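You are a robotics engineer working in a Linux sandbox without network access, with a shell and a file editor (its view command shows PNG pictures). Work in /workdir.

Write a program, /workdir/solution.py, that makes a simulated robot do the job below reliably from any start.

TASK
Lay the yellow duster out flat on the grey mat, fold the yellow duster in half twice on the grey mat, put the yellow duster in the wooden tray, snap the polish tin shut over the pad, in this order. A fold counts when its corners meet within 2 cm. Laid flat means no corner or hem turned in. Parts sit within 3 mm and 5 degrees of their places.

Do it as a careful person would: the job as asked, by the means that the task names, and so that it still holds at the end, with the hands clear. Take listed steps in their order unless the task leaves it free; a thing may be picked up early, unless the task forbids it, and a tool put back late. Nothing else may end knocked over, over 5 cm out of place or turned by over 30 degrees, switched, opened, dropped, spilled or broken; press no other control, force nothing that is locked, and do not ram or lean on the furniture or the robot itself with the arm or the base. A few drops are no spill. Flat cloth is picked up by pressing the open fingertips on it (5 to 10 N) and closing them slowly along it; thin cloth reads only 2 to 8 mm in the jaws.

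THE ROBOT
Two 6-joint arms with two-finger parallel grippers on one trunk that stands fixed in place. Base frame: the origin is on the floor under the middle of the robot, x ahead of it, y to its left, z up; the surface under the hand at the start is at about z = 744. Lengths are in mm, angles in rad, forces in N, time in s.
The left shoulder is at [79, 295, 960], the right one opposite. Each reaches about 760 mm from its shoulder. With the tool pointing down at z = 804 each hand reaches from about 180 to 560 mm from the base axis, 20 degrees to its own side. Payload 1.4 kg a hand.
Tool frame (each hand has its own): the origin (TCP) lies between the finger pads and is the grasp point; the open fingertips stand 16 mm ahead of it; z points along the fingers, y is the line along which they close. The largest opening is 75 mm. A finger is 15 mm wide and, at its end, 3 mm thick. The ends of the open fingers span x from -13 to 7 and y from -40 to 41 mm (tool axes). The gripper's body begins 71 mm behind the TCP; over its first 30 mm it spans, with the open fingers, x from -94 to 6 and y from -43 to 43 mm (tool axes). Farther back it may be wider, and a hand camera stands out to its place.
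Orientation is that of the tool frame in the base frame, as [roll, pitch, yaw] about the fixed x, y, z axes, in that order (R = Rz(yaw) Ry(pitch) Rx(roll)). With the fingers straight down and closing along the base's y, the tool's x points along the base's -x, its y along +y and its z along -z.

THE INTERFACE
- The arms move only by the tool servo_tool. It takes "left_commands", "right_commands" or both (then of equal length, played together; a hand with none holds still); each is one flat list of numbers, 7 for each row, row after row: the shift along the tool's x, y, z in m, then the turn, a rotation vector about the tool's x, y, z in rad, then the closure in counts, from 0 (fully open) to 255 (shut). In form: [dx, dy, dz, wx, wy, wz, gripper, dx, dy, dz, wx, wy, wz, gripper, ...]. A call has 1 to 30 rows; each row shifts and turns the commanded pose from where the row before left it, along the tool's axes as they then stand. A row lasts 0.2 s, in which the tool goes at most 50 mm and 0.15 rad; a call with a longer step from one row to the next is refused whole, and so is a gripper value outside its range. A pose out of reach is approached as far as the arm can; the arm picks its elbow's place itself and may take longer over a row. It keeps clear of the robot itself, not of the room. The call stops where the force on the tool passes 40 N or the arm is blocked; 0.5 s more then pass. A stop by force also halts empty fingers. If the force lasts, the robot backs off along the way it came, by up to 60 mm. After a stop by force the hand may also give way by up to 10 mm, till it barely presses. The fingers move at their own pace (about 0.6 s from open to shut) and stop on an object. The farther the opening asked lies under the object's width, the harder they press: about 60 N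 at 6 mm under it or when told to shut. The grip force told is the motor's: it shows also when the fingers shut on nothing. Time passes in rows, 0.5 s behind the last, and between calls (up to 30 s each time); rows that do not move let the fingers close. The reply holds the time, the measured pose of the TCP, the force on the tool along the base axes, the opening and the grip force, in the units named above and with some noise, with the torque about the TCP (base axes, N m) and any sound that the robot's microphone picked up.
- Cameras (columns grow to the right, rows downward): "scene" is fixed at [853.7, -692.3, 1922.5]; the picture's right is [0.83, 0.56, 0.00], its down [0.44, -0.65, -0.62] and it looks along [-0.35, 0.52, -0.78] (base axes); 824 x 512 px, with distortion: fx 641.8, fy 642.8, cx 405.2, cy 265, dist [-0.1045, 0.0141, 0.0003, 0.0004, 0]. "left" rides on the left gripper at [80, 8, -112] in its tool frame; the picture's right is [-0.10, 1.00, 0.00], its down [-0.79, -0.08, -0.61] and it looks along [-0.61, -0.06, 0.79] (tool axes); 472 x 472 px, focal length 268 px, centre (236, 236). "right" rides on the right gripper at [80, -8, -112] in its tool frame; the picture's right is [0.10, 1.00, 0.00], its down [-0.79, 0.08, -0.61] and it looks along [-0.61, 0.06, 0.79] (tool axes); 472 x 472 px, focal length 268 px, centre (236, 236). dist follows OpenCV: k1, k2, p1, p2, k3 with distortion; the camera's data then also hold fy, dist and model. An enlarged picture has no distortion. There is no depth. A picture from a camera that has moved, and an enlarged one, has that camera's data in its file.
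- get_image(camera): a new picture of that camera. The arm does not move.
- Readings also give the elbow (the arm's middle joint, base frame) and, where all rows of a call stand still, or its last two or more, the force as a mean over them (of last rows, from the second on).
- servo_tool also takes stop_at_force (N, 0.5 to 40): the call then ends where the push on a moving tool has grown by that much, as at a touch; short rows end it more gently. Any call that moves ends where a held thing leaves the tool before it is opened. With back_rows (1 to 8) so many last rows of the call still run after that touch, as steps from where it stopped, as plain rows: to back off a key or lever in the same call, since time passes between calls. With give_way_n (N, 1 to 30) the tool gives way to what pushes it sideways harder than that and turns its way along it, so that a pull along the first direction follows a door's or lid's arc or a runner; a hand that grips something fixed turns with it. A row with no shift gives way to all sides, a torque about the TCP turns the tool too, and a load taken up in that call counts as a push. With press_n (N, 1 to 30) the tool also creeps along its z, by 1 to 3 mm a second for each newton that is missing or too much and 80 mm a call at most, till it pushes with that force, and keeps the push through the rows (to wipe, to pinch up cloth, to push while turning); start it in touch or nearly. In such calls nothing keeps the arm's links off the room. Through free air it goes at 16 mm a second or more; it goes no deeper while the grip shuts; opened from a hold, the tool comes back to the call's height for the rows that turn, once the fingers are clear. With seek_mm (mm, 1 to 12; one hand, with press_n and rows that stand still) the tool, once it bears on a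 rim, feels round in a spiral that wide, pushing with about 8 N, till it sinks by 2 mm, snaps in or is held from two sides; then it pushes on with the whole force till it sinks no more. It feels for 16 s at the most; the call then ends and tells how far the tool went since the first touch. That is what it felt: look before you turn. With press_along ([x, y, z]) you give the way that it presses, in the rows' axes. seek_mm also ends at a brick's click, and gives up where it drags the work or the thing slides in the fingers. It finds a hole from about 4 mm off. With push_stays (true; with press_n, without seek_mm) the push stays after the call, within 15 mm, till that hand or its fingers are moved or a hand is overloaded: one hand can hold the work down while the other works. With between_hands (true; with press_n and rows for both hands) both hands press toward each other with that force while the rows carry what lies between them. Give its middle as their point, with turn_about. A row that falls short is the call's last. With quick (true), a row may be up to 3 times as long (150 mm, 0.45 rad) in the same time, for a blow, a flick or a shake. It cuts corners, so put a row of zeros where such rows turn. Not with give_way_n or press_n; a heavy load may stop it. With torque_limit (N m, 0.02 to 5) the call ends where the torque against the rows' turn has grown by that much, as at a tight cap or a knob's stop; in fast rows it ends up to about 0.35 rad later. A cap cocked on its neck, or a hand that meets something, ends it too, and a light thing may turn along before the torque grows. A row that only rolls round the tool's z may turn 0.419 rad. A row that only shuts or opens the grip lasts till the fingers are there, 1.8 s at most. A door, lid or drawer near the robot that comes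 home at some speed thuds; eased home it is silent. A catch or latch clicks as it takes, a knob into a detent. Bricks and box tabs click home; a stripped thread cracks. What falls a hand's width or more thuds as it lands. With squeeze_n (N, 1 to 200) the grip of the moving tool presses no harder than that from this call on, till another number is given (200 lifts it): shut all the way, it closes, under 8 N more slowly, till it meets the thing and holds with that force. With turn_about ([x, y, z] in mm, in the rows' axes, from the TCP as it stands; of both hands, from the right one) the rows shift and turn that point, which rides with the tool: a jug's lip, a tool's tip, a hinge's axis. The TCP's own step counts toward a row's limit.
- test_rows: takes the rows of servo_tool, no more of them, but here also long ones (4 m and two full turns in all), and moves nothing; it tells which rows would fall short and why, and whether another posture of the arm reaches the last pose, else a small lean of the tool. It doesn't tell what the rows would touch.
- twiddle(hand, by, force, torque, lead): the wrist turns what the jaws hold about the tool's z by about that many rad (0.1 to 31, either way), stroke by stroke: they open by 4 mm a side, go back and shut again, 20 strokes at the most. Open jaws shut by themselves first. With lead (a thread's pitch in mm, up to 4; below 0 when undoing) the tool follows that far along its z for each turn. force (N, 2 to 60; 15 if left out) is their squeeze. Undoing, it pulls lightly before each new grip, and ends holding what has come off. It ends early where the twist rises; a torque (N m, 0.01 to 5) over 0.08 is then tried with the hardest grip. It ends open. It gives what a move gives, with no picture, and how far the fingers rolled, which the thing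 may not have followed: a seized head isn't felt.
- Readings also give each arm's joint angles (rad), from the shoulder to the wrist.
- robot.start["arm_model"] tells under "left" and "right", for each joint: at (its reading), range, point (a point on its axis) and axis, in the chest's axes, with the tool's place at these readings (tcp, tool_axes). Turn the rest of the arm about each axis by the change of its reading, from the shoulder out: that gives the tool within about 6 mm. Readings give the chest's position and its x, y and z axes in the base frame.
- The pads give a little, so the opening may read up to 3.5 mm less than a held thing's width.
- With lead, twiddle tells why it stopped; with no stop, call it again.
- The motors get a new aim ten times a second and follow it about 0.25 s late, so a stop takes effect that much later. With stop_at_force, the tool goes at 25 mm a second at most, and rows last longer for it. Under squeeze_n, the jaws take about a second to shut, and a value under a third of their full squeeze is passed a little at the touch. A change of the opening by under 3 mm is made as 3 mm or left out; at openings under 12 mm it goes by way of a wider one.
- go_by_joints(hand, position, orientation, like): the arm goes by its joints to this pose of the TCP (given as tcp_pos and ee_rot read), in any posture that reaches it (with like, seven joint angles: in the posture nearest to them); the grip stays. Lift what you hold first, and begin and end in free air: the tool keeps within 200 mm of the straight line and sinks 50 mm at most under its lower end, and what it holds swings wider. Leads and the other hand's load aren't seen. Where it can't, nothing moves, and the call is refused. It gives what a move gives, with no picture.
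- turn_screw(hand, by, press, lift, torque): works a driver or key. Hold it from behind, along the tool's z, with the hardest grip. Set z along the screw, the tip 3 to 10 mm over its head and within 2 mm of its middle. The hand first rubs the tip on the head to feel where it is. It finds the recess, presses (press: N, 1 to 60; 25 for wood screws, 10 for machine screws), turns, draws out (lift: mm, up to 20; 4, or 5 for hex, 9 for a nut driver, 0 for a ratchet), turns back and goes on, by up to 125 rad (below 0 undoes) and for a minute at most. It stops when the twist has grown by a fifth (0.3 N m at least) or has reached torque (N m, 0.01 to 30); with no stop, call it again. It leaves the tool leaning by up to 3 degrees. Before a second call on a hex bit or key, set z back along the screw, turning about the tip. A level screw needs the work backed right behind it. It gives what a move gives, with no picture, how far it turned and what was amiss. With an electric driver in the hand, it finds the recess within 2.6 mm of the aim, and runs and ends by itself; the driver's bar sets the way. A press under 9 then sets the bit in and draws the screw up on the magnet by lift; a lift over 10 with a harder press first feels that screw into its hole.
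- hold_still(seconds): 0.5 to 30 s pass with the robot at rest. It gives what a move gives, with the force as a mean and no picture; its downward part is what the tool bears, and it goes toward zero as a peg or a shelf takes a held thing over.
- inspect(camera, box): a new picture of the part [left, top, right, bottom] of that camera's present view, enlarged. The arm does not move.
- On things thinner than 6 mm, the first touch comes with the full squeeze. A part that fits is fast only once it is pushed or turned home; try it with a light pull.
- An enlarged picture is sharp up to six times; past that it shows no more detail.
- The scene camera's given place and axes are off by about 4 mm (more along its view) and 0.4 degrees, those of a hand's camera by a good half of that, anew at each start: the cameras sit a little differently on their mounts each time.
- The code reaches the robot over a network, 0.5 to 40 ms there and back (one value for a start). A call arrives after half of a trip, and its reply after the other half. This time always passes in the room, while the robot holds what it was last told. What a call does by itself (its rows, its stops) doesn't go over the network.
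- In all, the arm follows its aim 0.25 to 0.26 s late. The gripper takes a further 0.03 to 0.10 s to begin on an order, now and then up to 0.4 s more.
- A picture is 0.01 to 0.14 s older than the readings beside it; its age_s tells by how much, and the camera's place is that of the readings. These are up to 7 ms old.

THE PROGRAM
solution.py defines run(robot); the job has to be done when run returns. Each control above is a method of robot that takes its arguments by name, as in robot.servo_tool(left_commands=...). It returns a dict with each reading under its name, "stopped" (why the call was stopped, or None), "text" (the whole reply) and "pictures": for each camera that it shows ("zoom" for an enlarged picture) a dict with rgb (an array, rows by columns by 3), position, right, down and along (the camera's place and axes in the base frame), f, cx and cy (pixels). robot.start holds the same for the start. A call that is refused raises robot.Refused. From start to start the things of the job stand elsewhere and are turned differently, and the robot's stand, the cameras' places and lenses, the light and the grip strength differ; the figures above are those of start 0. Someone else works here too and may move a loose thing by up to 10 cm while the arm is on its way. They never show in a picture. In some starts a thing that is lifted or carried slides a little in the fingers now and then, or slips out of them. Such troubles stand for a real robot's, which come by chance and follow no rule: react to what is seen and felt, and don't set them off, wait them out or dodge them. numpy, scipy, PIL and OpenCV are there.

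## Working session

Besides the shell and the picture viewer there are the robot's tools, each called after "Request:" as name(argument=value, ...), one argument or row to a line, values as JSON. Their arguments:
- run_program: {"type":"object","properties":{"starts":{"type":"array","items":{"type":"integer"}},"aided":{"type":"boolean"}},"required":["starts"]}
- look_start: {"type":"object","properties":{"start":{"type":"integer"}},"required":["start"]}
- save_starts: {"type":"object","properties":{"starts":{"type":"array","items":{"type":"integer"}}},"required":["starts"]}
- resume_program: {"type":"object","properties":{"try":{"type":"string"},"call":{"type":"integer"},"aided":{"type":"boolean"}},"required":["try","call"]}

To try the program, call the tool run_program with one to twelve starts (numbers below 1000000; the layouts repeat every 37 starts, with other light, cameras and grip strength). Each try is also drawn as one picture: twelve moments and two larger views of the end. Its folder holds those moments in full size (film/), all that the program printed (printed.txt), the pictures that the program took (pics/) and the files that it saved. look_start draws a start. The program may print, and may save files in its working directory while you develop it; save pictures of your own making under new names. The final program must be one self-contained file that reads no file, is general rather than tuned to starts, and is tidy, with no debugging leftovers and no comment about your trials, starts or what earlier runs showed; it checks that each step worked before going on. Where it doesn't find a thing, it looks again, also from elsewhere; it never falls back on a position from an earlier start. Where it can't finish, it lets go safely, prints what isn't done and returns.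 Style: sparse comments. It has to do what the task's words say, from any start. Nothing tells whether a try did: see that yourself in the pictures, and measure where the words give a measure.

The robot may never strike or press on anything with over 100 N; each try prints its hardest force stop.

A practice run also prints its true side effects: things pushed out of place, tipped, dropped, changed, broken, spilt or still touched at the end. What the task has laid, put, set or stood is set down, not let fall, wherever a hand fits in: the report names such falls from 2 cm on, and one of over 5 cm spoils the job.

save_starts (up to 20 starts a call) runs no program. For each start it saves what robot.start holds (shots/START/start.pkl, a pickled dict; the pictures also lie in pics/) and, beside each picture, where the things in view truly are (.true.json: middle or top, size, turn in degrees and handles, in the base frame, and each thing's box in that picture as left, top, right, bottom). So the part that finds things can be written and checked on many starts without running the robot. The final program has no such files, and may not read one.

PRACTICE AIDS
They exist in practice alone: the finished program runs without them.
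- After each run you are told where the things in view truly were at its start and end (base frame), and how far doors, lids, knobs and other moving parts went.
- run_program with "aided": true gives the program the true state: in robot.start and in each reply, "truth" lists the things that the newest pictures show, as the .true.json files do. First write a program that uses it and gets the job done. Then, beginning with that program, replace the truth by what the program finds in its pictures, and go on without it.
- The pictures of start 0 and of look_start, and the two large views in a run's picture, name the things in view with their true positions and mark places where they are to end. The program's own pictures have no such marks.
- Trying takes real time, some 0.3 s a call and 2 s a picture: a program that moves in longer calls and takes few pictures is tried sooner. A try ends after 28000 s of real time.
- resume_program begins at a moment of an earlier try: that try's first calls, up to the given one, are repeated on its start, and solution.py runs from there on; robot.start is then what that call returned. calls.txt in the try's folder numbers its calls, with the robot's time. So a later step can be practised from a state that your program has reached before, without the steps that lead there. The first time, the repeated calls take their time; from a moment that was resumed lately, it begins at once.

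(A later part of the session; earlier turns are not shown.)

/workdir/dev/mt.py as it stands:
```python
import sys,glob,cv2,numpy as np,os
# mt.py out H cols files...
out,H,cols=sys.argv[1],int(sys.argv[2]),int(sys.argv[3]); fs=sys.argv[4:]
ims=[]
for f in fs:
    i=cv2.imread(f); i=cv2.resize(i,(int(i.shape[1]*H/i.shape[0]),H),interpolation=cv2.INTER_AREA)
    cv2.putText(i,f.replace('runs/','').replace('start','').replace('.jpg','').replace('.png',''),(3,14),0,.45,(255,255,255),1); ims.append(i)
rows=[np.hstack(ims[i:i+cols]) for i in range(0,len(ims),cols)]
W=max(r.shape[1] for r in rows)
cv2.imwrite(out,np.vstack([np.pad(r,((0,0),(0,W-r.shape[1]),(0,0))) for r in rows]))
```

```bash
cd /workdir; cat src/70_tin.py src/80_run.py dev/debug.py dev/plan.py dev/x9.py dev/f2.sh dev/pf.sh
```

```text
# ---------------------------------------------------------------- the polish tin

class Round:
    """An upright round thing; its colour shows on its top and as far as the skirt reaches down from it."""

    def __init__(self, name, radius, height, colour, skirt=0):
        self.name, self.radius, self.height, self.colour, self.skirt = name, radius, height, colour, skirt

    def match(self, view, guess, top, reach, cell, band):
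        """The place within reach of the guess where the thing's outline shows best, and how well (at most 1)."""
        eye = view.position
        shrink = (eye[2] - top) / (eye[2] - top + self.skirt)
        foot = (eye[:2] - guess) * (1 - shrink)
        small = Grid(Frame((0, 0), 0), cell * np.ceil((self.radius + norm(foot) + band) / cell), cell)
        beyond = np.min([np.linalg.norm(small.points - share * foot, axis=2) - self.radius * (1 + share * (shrink - 1))
                         for share in np.linspace(0, 1, 7)], axis=0)
        kernel = (np.clip(-beyond / cell, -0.5, 0.5) * (abs(beyond) < band)).astype(np.float32)
        kernel /= 2 * np.where(kernel > 0, kernel[kernel > 0].sum(), -kernel[kernel < 0].sum())
        grid = Grid(Frame(guess, 0), reach + small.ticks[-1], cell)
        signs = np.where(view.hidden & ~self.colour(view), 0, 2.0 * self.colour(view) - 1)
        score = cv2.matchTemplate(np.nan_to_num(view.sample(signs, grid.level(top))), kernel, cv2.TM_CCORR)
        _, best, _, cells = cv2.minMaxLoc(score)
        return grid.place(np.add(cells, len(kernel) // 2)), best

    def locate(self, view, guess, foot=TABLE_Z, reach=120):
        """The thing's centre, or None."""
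        top = foot + self.height
        centre, _ = self.match(view, guess, top, reach, 2, 14)
        centre, _ = self.match(view, centre, top, 10, 1, 8)
        centre, score = self.match(view, centre, top, 4, 0.25, 5)
        note('  locate', self.name, centre, float(score))
        return centre if score > 0.5 else None


PAD = Round('pad', 18.3, 17, View.cream, 4)
HELD_PAD = Round('pad', 17.5, 17, lambda view: view.cream(-0.35), 15)
LID = Round('lid', 27.8, 13, View.crimson, 13)
TIN = Round('tin', 24.6, 46, View.yellow)
FILLED_TIN = Round('tin', 24.6, 46, View.inside_tin)
POLISH_LEVEL, SHUT_LEVEL = 26, 35


class Tin:
    """Putting the pad into the tin and the lid on it, with the left hand."""

    def __init__(self, bench):
        self.bench, self.rig = bench, bench.rig
        self.sag = 0.0

    def find(self, *things):
        """Where these things stand on the table."""
        bench, rig = self.bench, self.rig
        places = {}
        for spot, height in (((-170, 410), 420), ((-90, 520), 380), ((-150, 250), 380), ((60, 450), 440), ((0, 100), 440)):
            rig.go({LEFT: bench.overlook(LEFT, bench.mat.world(spot), height)}, rest=1)
            view = rig.look(LEFT)
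            keep(self, 'over', view)
            for thing in things:
                if places.get(thing) is None:
                    places[thing] = thing.locate(view, bench.mat.world(spot), reach=260)
            if all(places[thing] is not None for thing in things):
                return [places[thing] for thing in things]
        raise Setback(f'the {next(thing.name for thing in things if places[thing] is None)} is not in sight')

    def orientation(self, place, goal):
        """A hold that suits both places and leaves the fingers the most room beside the first."""
        rig = self.rig
        view = rig.look(LEFT)
        taken = ~(view.green() | view.grey())

        def crowding(azimuth):
            spots = [at(place + toward(azimuth) * ahead + across(toward(azimuth)) * side, TABLE_Z + 15)
                     for ahead in (-12, 0, 12) for side in (-60, -50, -42, 42, 50, 60)]
            return np.nanmean(np.r_[view.sample(taken, np.array([spots]))[0], 0])

        def cost(option):
            azimuth, tilt = option
            return 4 * crowding(azimuth) + 4 * tilt + 0.4 * abs(azimuth - bearing(LEFT, place))

        for azimuth, tilt in sorted(itertools.product(np.arange(-1.9, 1.9, 0.1), np.arange(0, 0.5, 0.1)), key=cost):
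            R = tool(azimuth, tilt)
            if all(rig.reaches(LEFT, at(point, z), R) for point in (place, goal) for z in (TABLE_Z, TABLE_Z + 120)):
                return R
        raise Setback('the tin or its parts are out of reach')

    def close_look(self, thing, place, R, foot=TABLE_Z):
        """Hovers beside the thing until it is seen to stay where it is."""
        rig = self.rig
        for _ in range(4):
            over = at(place, foot + thing.height + 62) - 45 * R[:, 0]
            rig.go({LEFT: (at(over, max(over[2], TABLE_Z + 85)), R, None)}, rest=1)
            view = rig.look(LEFT)
            keep(self, thing.name, view)
            before, place = place, thing.locate(view, place, foot)
            if place is None:
                break
            if norm(place - before) < 15:
                return place, view
        raise Setback(f'the {thing.name} is not where it was')

    def pick(self, thing, place, R, opening, rise, squeeze):
        """Takes a thing from the table; tells how far its foot lies under the fingertips."""
        rig = self.rig
        rig.move({LEFT: (None, None, closure(opening))})
        place, _ = self.close_look(thing, place, R)
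        rig.go({LEFT: [(at(place, TABLE_Z + 60), R, None), (at(place, TABLE_Z + 22), R, None)]}, step=30)
        rig.settle({LEFT: (at(place, TABLE_Z + 6), R, None)}, 1)
        table = self.bench.touch(LEFT)
        note('touch', thing.name, rig.tip(LEFT), rig.force(LEFT), place)
        if table > TABLE_Z + 10:
            raise Setback(f'the fingers do not get round the {thing.name}')
        self.sag = table - TABLE_Z
        rig.settle({LEFT: (at(place, table + rise), R, None)}, 1)
        rig.move({LEFT: (None, None, SHUT)}, rows=2, squeeze_n=squeeze)
        depth = rig.tip(LEFT)[2] - table
        note('held', thing.name, rig.gap(LEFT), 'depth', float(depth))
        self.confirm(thing)
        rig.go({LEFT: (at(place, TABLE_Z + 110), R, None)}, step=30)
        self.confirm(thing)
        return depth

    def confirm(self, thing):
        if not -14 < self.rig.gap(LEFT) - 2 * thing.radius < 6:
            raise Setback(f'the {thing.name} is not in the fingers')

    def centre_over(self, held, depth, tin, place, R, level):
        """Brings the held thing's foot to this level, true to the tin; tells where the tin stands."""
        rig = self.rig
        place, view = self.close_look(tin, place, R)
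        self.confirm(held)
        tip = rig.tip(LEFT)
        centre = held.locate(view, tip[:2], tip[2] - depth, 24)
        offset = vec(0, 0) if centre is None else centre - tip[:2]
        note('in hand', held.name, offset, centre is not None, 'along x', float(offset @ R[:2, 0]))
        for height in (TIN.height + 16, level):
            rig.settle({LEFT: (at(place - offset, TABLE_Z + self.sag + height + depth), R, None)}, 0.8)
        self.confirm(held)
        return place

    def put_pad(self):
        rig = self.rig
        pad, tin = self.find(PAD, FILLED_TIN)
        if norm(pad - tin) < 25:
            return tin
        R = self.orientation(pad, tin)
        depth = self.pick(PAD, pad, R, 58, 8, 10)
        tin = self.centre_over(HELD_PAD, depth, TIN, tin, R, POLISH_LEVEL + 7)
        note('pad down', rig.tip(LEFT), rig.force(LEFT), true('round pad'), true('polish tin'))
        rig.move({LEFT: (None, None, closure(42))}, rows=2)
        rig.go({LEFT: (rig.tip(LEFT) + 50 * UP, None, None)}, step=20)
        tin, view = self.close_look(FILLED_TIN, tin, R)
        pad = PAD.locate(view, tin, TABLE_Z + POLISH_LEVEL, 30)
        note('pad in', true('round pad'))
        if pad is None or norm(pad - tin) > 10:
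            raise Setback('the pad does not lie in the tin')
        return tin

    def put_lid(self):
        rig = self.rig
        lid, tin = self.find(LID, FILLED_TIN)
        R = self.orientation(lid, tin)
        depth = self.pick(LID, lid, R, FULL_GAP, 3, 30)
        tin = self.centre_over(LID, depth, FILLED_TIN, tin, R, TIN.height + 5)
        self.bench.press(LEFT, rows=8, force=25, seek_mm=5)
        note('seek', rig.tip(LEFT), true('polish tin lid'), true('polish tin'))
        rig.move({LEFT: (None, None, OPEN)})
        rig.go({LEFT: (rig.tip(LEFT) + 50 * UP, None, None)}, step=25)
        return tin, R

    def press_home(self, tin, R):
        """Presses on the lid's middle; its height tells whether it is home."""
        rig = self.rig
        lid, _ = self.close_look(LID, tin, R, TABLE_Z + SHUT_LEVEL)
        top = TABLE_Z + self.sag + SHUT_LEVEL + LID.height
        rig.go({LEFT: (at(lid, top + 40), R, closure(24))}, step=30)
        rig.settle({LEFT: (at(lid, top + 12), R, None)}, 1)
        self.bench.touch(LEFT)
        self.bench.press(LEFT, rows=8, force=30)
        proud = rig.tip(LEFT)[2] - top
        note('pressed', float(proud), rig.force(LEFT), true('polish tin lid'))
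        rig.go({LEFT: (at(lid, top + 70), R, None)}, step=25)
        if abs(proud) > 6:
            raise Setback('the lid does not sit on the tin')

    def give_back(self):
        rig = self.rig
        rig.move({LEFT: (None, None, closure(min(rig.gap(LEFT) + 12, FULL_GAP)))})
        self.bench.park([LEFT])


# ---------------------------------------------------------------- the job

def tried(times, step, recover):
    """Runs a step until it works."""
    for left in reversed(range(times)):
        try:
            return step()
        except Setback as setback:
            note('SETBACK', setback)
            recover()
            if not left:
                raise


def do_duster(bench):
    duster = Duster(bench)

    def whole():
        duster.stow(duster.fold_twice(duster.fold_once(duster.spread(ROUNDS))))

    tried(TIMES, whole, duster.hands.give_back)


def do_tin(bench):
    tin = Tin(bench)
    bench.park([RIGHT])
    tried(4, tin.put_pad, tin.give_back)
    tried(4, lambda: tin.press_home(*tin.put_lid()), tin.give_back)
    bench.park()
# ---- dev hooks
import time as _t, pickle as _p
np.set_printoptions(linewidth=220,suppress=True,precision=1)
_LOG=open('log.txt','w'); _S={'n':0,'truth':None,'img':0,'t0':_t.time(),'time':0}
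def note(*a): print(*[round(x,2) if isinstance(x,float) else x for x in a],file=_LOG,flush=True)
LIMIT=[700,2400]
class Watchdog(BaseException): pass
class Spy:
    def __init__(s,r): s.r=r; s.start=r.start; s.Refused=r.Refused; _S['truth']=r.start.get('truth')
    def __getattr__(s,name):
        f=getattr(s.r,name)
        def call(**k):
            if _S['n']>LIMIT[0] or _t.time()-_S['t0']>LIMIT[1]: raise Watchdog()
            t=_t.time(); r=f(**k); _S['n']+=1
            if r.get('truth'): _S['truth']=r['truth']
            if 'time_s' in r:
                _S['time']=r['time_s']
                extra=[l for l in r['text'].split('\n') if l and not l.startswith(('left_','right_','chest','time_s','left joints','right joints','taken'))]
                hs=[h for h in HANDS if h+'_commands' in k] or [k.get('hand','left')]
                note(f"  #{_S['n']} {name} t={r['time_s']} w={_t.time()-_S['t0']:.0f}",len(k.get(hs[0]+'_commands',[]))//7,{a:b for a,b in k.items() if 'commands' not in a and a!='press_along'} or '',*[f"{h[0]}{np.round(r[h+'_tcp_pos']).astype(int).tolist()} F{np.round(r[h+'_contact_force']).astype(int).tolist()} g{r[h+'_finger_gap']}" for h in hs],*extra)
            return r
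        return call
def true(name):
    return next((x for x in (_S['truth'] or []) if x['name']==name and 'centre' in x),None)
def show(bench,o,marks=(),tag=''):
    g=Grid(Frame(bench.mat.world((0,40)),bench.mat.yaw+np.pi/2),350,1.4); L=g.level(MAT_Z+2)[::-1,:][::1,::-1][:, :]
    L=g.level(MAT_Z+2)[:,::-1]
    def px(p):
        q=(g.frame.local(p)-g.ticks[0])/g.cell; return (int(round(len(g.ticks)-1-q[0])),int(round(q[1])))
    im=np.zeros(L.shape,np.float32); done=np.zeros(L.shape[:2],bool)
    for v in o.views[::-1]:
        c=np.dstack([v.sample(v.rgb[...,i],L) for i in (2,1,0)]); ok=(v.sample(~v.hidden|v.yellow(),L)>.5)&~done
        im[ok]=c[ok]; done|=ok
    im=np.ascontiguousarray(np.clip(np.nan_to_num(im)*1.3,0,255).astype(np.uint8))
    for p,s in zip(o.rim,o.sure): cv2.circle(im,px(p),0,(0,255,0) if s else (0,0,255))
    d=true('yellow duster'); _S['img']+=1; s=f"{_S['img']} #{_S['n']} t={_S['time']:.0f} A={o.area/SIDE**2:.2f}"
    if d:
        for i,c in enumerate(d['own_corners']):
            cv2.circle(im,px(c),3,(255,0,255),-1); cv2.putText(im,f'{i}:{c[2]-744:.0f}',px(c),0,.45,(255,255,255),1)
        note('VIEW',s,'corners',np.array(d['own_corners']).astype(int).tolist(),'open',d['lies_open'],'top',d['top_z']); s+=f" open={d['lies_open']}"
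    else: note('VIEW',s)
    for h in HANDS: cv2.drawMarker(im,px(bench.rig.tip(h)),(255,255,0),cv2.MARKER_CROSS,10,1)
    for m in marks: cv2.drawMarker(im,px(m),(0,0,255),cv2.MARKER_TILTED_CROSS,10,1)
    cv2.putText(im,s+' '+tag,(4,im.shape[0]-8),0,.55,(255,255,255),1)
    cv2.imwrite(f"v{_S['img']:02d}.jpg",im)
    _p.dump(dict(rim=o.rim,sure=o.sure,mask=np.packbits(o.mask),shape=o.mask.shape,mat=(bench.mat.origin,bench.mat.yaw),truth=d),open(f"o{_S['img']:02d}.pkl",'wb'))
def snap(b,name,hand=None):
    rig=b.rig; _S['img']+=1
    if hand: v=rig.look(hand)
    else:
        P=[rig.tip(h)+d for h in HANDS if b.hands.holds(h) for d in (vec(0,0,80),vec(0,0,-100))]+[at(b.bench.mat.world((x,y)),744) for x in (-200,100) for y in (220,-120)]
        v=rig.zoom_on(P)
    cv2.imwrite(f"v{_S['img']:02d}.jpg",cv2.putText(v.rgb[...,::-1].copy(),name,(4,40),0,.7,(255,255,255),1))
    d=true('yellow duster')
    if d: note('SNAP',_S['img'],name,'corners',np.array(d['own_corners']).astype(int).tolist(),'open',d['lies_open'],'top',d['top_z'],*[rig.tip(h) for h in HANDS])
def run(robot):
    import traceback
    try: main(Spy(robot))
    except (Exception,Watchdog): note(traceback.format_exc()); print(traceback.format_exc()[-600:])
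def dump(views,tip,*a):
    d=true('yellow duster'); C=np.array(d['own_corners']) if d else np.zeros((0,3)); ims=[]
    for v in views:
        im=v.rgb[...,::-1].copy()
        cv2.drawMarker(im,tuple(int(x) for x in v.project(tip)),(0,0,255),cv2.MARKER_TILTED_CROSS,12,1)
        for i,c in enumerate(C): cv2.putText(im,str(i),tuple(int(x) for x in np.clip(v.project(c),-99,9999)),0,.6,(255,0,255),2)
        ims.append(cv2.resize(im,(int(im.shape[1]*472/im.shape[0]),472)))
    _S['img']+=1; cv2.imwrite(f"v{_S['img']:02d}.jpg",np.hstack(ims))
    note('TIP',_S['img'],tip,*a,'corners',C.astype(int).tolist(),'err',C[C[:,2].argmin()]-tip if len(C) else '')
def ready(robot,cls=None):
    b=(cls or Bench)(robot); rig=b.rig; key=str(np.round(rig.scene.position,1).tolist())
    _r.seed(key+str(robot.start.get('time_s',0))+str(_t.time()))
    if key in CALIB and robot.start.get('time_s',0)>1:
        c=CALIB[key]; rig.errors={h:np.array(c[h]) for h in HANDS}; rig.scene_error=np.array(c['scene']); b.usual=dict(rig.errors); b.mat=Frame(*c['mat']); b.work=Frame((0,0),b.mat.yaw)
    else: b.find_mat(); b.calibrate()
    open('calib.txt','w').write(repr({key:dict({h:rig.errors[h].tolist() for h in HANDS},scene=rig.scene_error.tolist(),mat=(b.mat.origin.tolist(),b.mat.yaw),work=(b.work.origin.tolist(),b.work.yaw))}))
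    return b
import random as _r
def variant(name,options):
    v=_r.choice(options); note('VARIANT',name,v); return v
def measure():
    d=true('yellow duster')
    if not d: return ''
    C=np.array(d['own_corners']); D=np.linalg.norm(C[:,None]-C,axis=2)+1e4*np.eye(4)
    return f"TRUE {C.astype(int).tolist()} pairs {np.sort(D,1)[:,0].round()} all {D[D<1e4].max():.0f} top {d['top_z']}"
def keep(t,tag,view):
    _S['img']+=1
    _p.dump(dict(tag=tag,rgb=view.rgb,position=view.position,axes=view.axes,focal=view.focal,centre=view.centre,dist=view.dist,hidden=view.hidden,truth=_S['truth'],pose=t.rig.pose(LEFT),gap=t.rig.gap(LEFT),mat=t.bench.mat.origin),open(f"k{_S['img']:02d}.pkl",'wb'))
    cv2.imwrite(f"k{_S['img']:02d}.jpg",view.rgb[...,::-1])
def fault(s): note('FAULT',s)
def peek(rig,hand,tag,point=None,half=75):
    tip,R=rig.pose(hand); p=tip if point is None else point
    eye=vec(80,8 if hand==LEFT else -8,-112)-TIP; s=1 if hand==LEFT else -1
    ax=np.array([[-.1*s,1,0],[-.79,-.08*s,-.61],[-.61,-.06*s,.79]]); l=ax@((p-tip)@R-eye); c=236+268*l[:2]/l[2]
    c=np.clip(c,half,472-half)
    im=rig.picture(hand,[c[0]-half,c[1]-half,c[0]+half,c[1]+half])['rgb'][...,::-1].copy(); _S['img']+=1
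    cv2.imwrite(f"p{hand[0]}{_S['img']:02d}.jpg",cv2.putText(im,tag,(4,70),0,1.2,(255,255,255),2))
    note('PEEK',_S['img'],hand,tag,tip,rig.gap(hand),rig.force(hand),measure())
def closeup(b,o):
    v=b.rig.zoom_on([at(p,750) for p in o.rim[::5]]); _S['img']+=1
    cv2.imwrite(f"v{_S['img']:02d}.jpg",v.rgb[...,::-1]); note('SNAP',_S['img'],'closeup')
STOW=('low',); BITE=28; LAND=24; TILT=.55; TENSION=0; FAR='scoop'
BITE=26; LAND=32; EXTRA=4; SWEEP=45
def main(robot):
    LIMIT[:]=[900,2400]
    b=ready(robot); d=Duster(b)
    d.fold_twice(d.look(*HANDS))
ROUNDS,TIMES=6,1
def main(robot):
    LIMIT[:]=[900,2400]
    b=ready(robot)
    try: do_duster(b)
    except Setback as e: note('GAVE UP',e); b.park()
    do_tin(b)
#!/bin/sh
cd /workdir; cat > dev/plan.py <<F
STOW=('low',); BITE=28; LAND=24; TILT=.55; TENSION=0; FAR='scoop'
$1
def main(robot):
    LIMIT[:]=[900,2400]
    b=ready(robot); d=Duster(b)
    d.fold_twice(d.look(*HANDS))
F
dev/build.sh dev/plan.py
#!/bin/sh
cd /workdir; for r in $@; do grep -E "NIP|PEEK|SNAP.*corners|PACK|CLEAR|ENDS|STRIP|STOWED|short|Setback|Error" runs/${r}/log.txt | cut -c1-250; done; python3 dev/mt.py view/a.jpg 400 4 $(for r in $@; do ls runs/${r}/p[lr][0-9]*.jpg; grep ^SNAP runs/${r}/log.txt | awk -v r=$r '{printf "runs/%s/v%02d.jpg\n",r,$2}'; done)
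```

```bash
cd /workdir; ls runs | tail -22; cat dev/60_creaselift.txt | sed -n '/def fold_twice/,/# stowing/p'; for r in 029 030 031 032 033 034; do echo == $r; grep -E "NIP|PACK|ENDS|STOWED" runs/${r}_start0/log.txt | cut -c1-260; done
```

```text
018_start33
018_start4
018_start8
018_start9
019_start0
020_start0
021_start0
022_start0
023_start0
024_start0
025_start0
026_start0
027_start0
028_start0
029_start0
030_start0
031_start0
032_start0
033_start0
034_start0
035_start0
036_start0
    def fold_twice(self, outline):
        """Lifts the strip by the middles of its long edges and trails both halves to the right of the crease."""
        rig, hands, work = self.rig, self.hands, self.bench.work
        strip = Rectangle(outline, work)
        pinches = {}
        for hand, edge in ((LEFT, NEAR_EDGE), (RIGHT, FAR_EDGE)):
            middle, along = strip.middle(edge)
            pinches[hand] = Pinch(middle + BITE * across(along) - BIAS * work.y, -across(along), BITE + 8, play=0.1, tilt=TILT)
        if FAR == 'along': pinches[RIGHT] = even_pinch(middle + 7 * across(along), along, 44) #dev
        rig.go({RIGHT: (at(work.world(work.local(strip.centre) + [0, -200]), MAT_Z + 260), tool(work.yaw), None)})
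        self.approach(hands.poses_for({LEFT: pinches[LEFT]}), outline, 100)
        hands.grasp(LEFT, lambda _: pinches[LEFT])
        held = {LEFT: from_attitude(vec(*work.world((-0.6, -0.4)), attitude(LEFT, *rig.pose(LEFT))[2]))}
        rig.go({LEFT: (rig.tip(LEFT) + 8 * UP, held[LEFT], None)})
        hands.hover(hands.poses_for({RIGHT: pinches[RIGHT]}), 100)
        self.look([RIGHT])
        hands.grasp(RIGHT, lambda _: pinches[RIGHT])
        peek(rig, RIGHT, 'far')
        held[RIGHT] = from_attitude(vec(*work.world((0.6, 0)), attitude(RIGHT, *rig.pose(RIGHT))[2]))
        x, y = work.local((rig.tip(LEFT) + rig.tip(RIGHT)) / 2)
        stance = {hand: (vec(-side * (hands.span() + TENSION) / 2, 0), held[hand]) for hand, side in SIDEWAYS.items()}
        end = min(60, self.mat_y + 225)
        hands.carry(stance, [(x, y, 60), (x, y, 170), (x, end - 245, 180)], rest=3)
        note('CLEAR', clearance({hand: rig.pose(hand) for hand in HANDS}))
        snap(self, 'quarter')
        peek(rig, RIGHT, 'hang', half=130)
        stops = [(-235, 150), (-180, 120), (-44, 40), (-14, 18), (0, 10)]
        hands.carry(stance, [(x, end + side, height) for side, height in stops], step=36)
        peek(rig, RIGHT, 'laid', half=130)
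        hands.let_go(HANDS, 30, 14)
        self.bench.park([RIGHT])
        rig.go({LEFT: self.bench.overlook(LEFT, work.world((x - 10, end - 80)), 360)}, rest=1)
        outline = self.look([LEFT])
        pack = Rectangle(outline, work)
        note('PACK', 'lengths', pack.lengths, 'dent', float(pack.dent), 'strip was', strip.lengths, measure())
        closeup(self, outline)
        if pack.dent > 16 or abs(pack.lengths - [strip.width / 2, strip.depth] * 2).max() > 16:
            fault('the second fold is not neat')
        return outline

    # stowing
== 029
NIP left => 2.8 at [ 365.2 -151.6] err [ 0.6 -1.6  2.9] att [-17.2   0.8 -92.8]
NIP right => 2.1 at [ 519.9 -150.5] err [-1.   0.5 -3.5] att [17.2 -0.6 87.9]
== 030
NIP left => 8.2 at [ 365.2 -151.5] err [ 0.5 -1.7  4.2] att [-31.5   1.5 -92.7]
NIP right => 3.3 at [ 519.9 -150.6] err [-0.2  1.8 -1.5] att [31.5 -1.1 87.9]
PACK lengths [184.3 177.1 186.4 173.5] dent 6.31 strip was [356.5 176.6 352.6 172.6] TRUE [[541, -70, 745], [535, -90, 745], [534, -117, 745], [530, -111, 747]] pairs [21. 21.  7.  7.] all 48 top 771.0
NIP left => 7.5 at [454.2  48.2] err [-1.8 -1.4  1.9] att [ 0.3 -2.9  5.7]
STOWED lengths [184.4 185.1 183.9 183.6] dent 9.55 reach [-85.2 -92.6] [107.  108.3] TRUE [[657, 176, 747], [655, 158, 747], [655, 142, 747], [651, 152, 750]] pairs [18.  8. 11.  8.] all 34 top 776.0
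== 031
NIP left => 1.9 at [ 361.1 -163.4] err [ 0.2 -2.9  4.8] att [-31.5   1.5 -92.7]
NIP right => 2.0 at [ 523.9 -162.7] err [-1.2  2.1 -1.1] att [31.5 -1.1 87.9]
PACK lengths [173.7 196.2 186.8 173. ] dent 22.34 strip was [356.6 176.5 352.6 172.6] TRUE [[547, -69, 745], [545, -83, 747], [516, -123, 745], [522, -111, 745]] pairs [14. 14. 13. 13.] all 62 top 770.0
== 032
NIP left => 2.4 at [ 365.1 -163.5] err [-0.8  0.2  3. ] att [-20.    1.  -92.7]
NIP right => 2.0 at [ 521.8 -154.7] err [-0.4  1.1 -0.3] att [-0.1 -2.9 -2.1]
PACK lengths [178.9 215.7 230.3 163.5] dent 62.49 strip was [356.6 176.6 352.7 172.6] TRUE [[543, -83, 747], [454, -94, 745], [439, -145, 750], [525, -99, 745]] pairs [24. 53. 53. 24.] all 121 top 784.0
== 033
NIP left => 2.5 at [370.6  31. ] err [-1.   0.8  5.4] att [ 11.6 -12.7  42.5]
== 034
NIP left => 2.6 at [365.5  23.4] err [0.2 1.7 4.1] att [  -1.9    2.1 -137.3]
NIP right => 4.8 at [521.6  21.6] err [-0.7 -1.2 -0.9] att [  5.1 -19.4  14.6]
ENDS guessed [ 347.1 -144.8  523.5 -150.6] seen [ 347.1 -144.8  521.  -155.2] TRUE [[512, 35, 915], [522, 44, 908], [515, -152, 745], [513, -143, 747]] pairs [15. 15.  9.  9.] all 255 top 917.0
PACK lengths [174.9 174.8 194.5 184.5] dent 12.52 strip was [356.6 176.5 352.6 172.5] TRUE [[507, -177, 752], [512, -147, 758], [516, -152, 745], [514, -152, 747]] pairs [26. 12.  3.  3.] all 31 top 763.0
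```

```bash
cd /workdir; dev/pf.sh 034_start0 >/dev/null; ls runs/034_start0 runs/032_start0
```

```text
runs/032_start0:
calib.txt
calls.txt
film
film.png
log.txt
o01.pkl
o02.pkl
o03.pkl
o08.pkl
pics
pr04.jpg
pr06.jpg
pr07.jpg
printed.txt
solution.py
v01.jpg
v02.jpg
v03.jpg
v05.jpg
v08.jpg
v09.jpg

runs/034_start0:
calib.txt
calls.txt
film
film.png
log.txt
o01.pkl
o02.pkl
o03.pkl
o05.pkl
o06.pkl
o09.pkl
o12.pkl
pics
pl04.jpg
pl10.jpg
pr07.jpg
pr11.jpg
printed.txt
solution.py
v01.jpg
v02.jpg
v03.jpg
v05.jpg
v06.jpg
v08.jpg
v09.jpg
v12.jpg
v13.jpg
```

View /workdir/view/a.jpg

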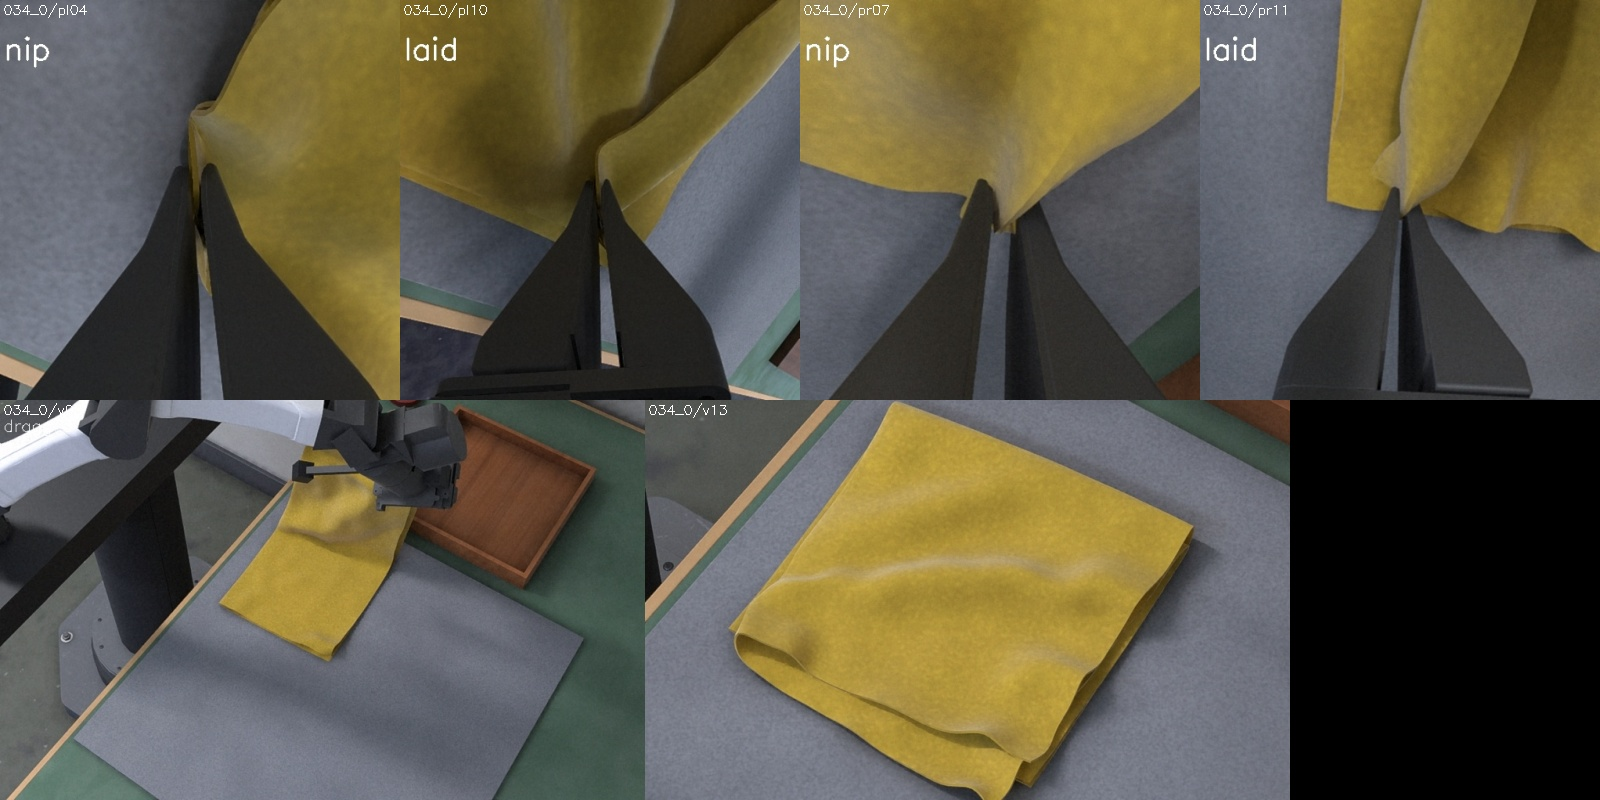

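```bash
cd /workdir; dev/pf.sh 030_start0 031_start0 | cut -c1-200; grep -E "STRIP" runs/028_start0/log.txt
```

```text
NIP left => 8.2 at [ 365.2 -151.5] err [ 0.5 -1.7  4.2] att [-31.5   1.5 -92.7]
PEEK 3 left near [ 379.8 -158.3  747.7] 8.2 [-4.4  3.3  8.5] TRUE [[520, 20, 752], [522, 24, 745], [513, -332, 745], [513, -322, 747]] pairs [ 8.  8. 10. 10.] all 356 top 765.0
NIP right => 3.3 at [ 519.9 -150.6] err [-0.2  1.8 -1.5] att [31.5 -1.1 87.9]
PEEK 5 right far [ 507.5 -146.2  744. ] 3.3 [ 1.8 -1.1  8.4] TRUE [[519, 15, 752], [522, 20, 745], [529, -308, 745], [526, -300, 747]] pairs [9. 9. 9. 9.] all 328 top 768.0
CLEAR 57.53
  #33 servo_tool t=185.0 w=80 5  l[358, -179, 971] F[-1, 2, -1] g7.6 r[496, -187, 956] F[2, -1, 0] g3.0 left hand out of reach, approached as far as the arm can: row 1 (row 1: the arm would meet the o
  #34 servo_tool t=185.8 w=82 4  l[358, -200, 971] F[0, 2, 0] g7.6 r[494, -222, 961] F[-1, 0, -1] g3.1 left hand out of reach, approached as far as the arm can: row 1 (row 1: the arm would meet the ot
SNAP 6 quarter corners [[519, -227, 812], [509, -234, 792], [520, -262, 808], [514, -260, 821]] open 0.13 top 960.0 [ 381.7 -198.3  945.4] [ 502.7 -216.6  943.4]
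SNAP 7 laid corners [[541, -69, 745], [536, -89, 745], [535, -116, 745], [531, -110, 747]] open 0.26 top 775.0 [377.7  45.7 758. ] [510.2  47.7 758.9]
PACK lengths [184.3 177.1 186.4 173.5] dent 6.31 strip was [356.5 176.6 352.6 172.6] TRUE [[541, -70, 745], [535, -90, 745], [534, -117, 745], [530, -111, 747]] pairs [21. 21.  7.  7.] all 48 top 771.
NIP left => 7.5 at [454.2  48.2] err [-1.8 -1.4  1.9] att [ 0.3 -2.9  5.7]
SNAP 10 low corners [[541, -70, 745], [535, -90, 745], [533, -117, 745], [529, -110, 747]] open 0.24 top 802.0 [454.9  27.8 784.9] [ 332.2 -331.  1040. ]
STOWED lengths [184.4 185.1 183.9 183.6] dent 9.55 reach [-85.2 -92.6] [107.  108.3] TRUE [[657, 176, 747], [655, 158, 747], [655, 142, 747], [651, 152, 750]] pairs [18.  8. 11.  8.] all 34 top 776.0
NIP left => 1.9 at [ 361.1 -163.4] err [ 0.2 -2.9  4.8] att [-31.5   1.5 -92.7]
NIP right => 2.0 at [ 523.9 -162.7] err [-1.2  2.1 -1.1] att [31.5 -1.1 87.9]
PEEK 4 right far [ 521.1 -155.8  745.6] 2.0 [ 3.5 -1.  10.4] TRUE [[515, 20, 752], [518, 25, 745], [522, -325, 745], [520, -316, 747]] pairs [9. 9. 9. 9.] all 350 top 762.0
CLEAR 35.13
SNAP 5 quarter corners [[537, -176, 776], [528, -204, 764], [495, -226, 758], [508, -264, 795]] open 0.15 top 930.0 [ 372.2 -196.3  920.2] [ 516.9 -199.   917.6]
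PEEK 6 right hang [ 516.9 -199.   917.6] 2.0 [-0.9 -0.7 -0.7] TRUE [[537, -163, 776], [528, -203, 764], [494, -217, 757], [508, -263, 795]] pairs [43. 37. 37. 61.] all 106 top 930.0
PEEK 7 right laid [521.3  48.2 756.2] 1.9 [-3.2 -1.7  0.3] TRUE [[547, -69, 745], [545, -82, 747], [517, -123, 745], [523, -110, 745]] pairs [13. 13. 14. 14.] all 62 top 770.0
PACK lengths [173.7 196.2 186.8 173. ] dent 22.34 strip was [356.6 176.5 352.6 172.6] TRUE [[547, -69, 745], [545, -83, 747], [516, -123, 745], [522, -111, 745]] pairs [14. 14. 13. 13.] all 62 top 770
STRIP lengths [356.6 176.8 352.6 172.5] dent 7.0 flat was [350.3 339.7 350.1 345.7] TRUE [[528, 23, 752], [530, 27, 745], [513, -332, 745], [513, -322, 747]] pairs [ 8.  8. 10. 10.] all 359 top 758.0
```

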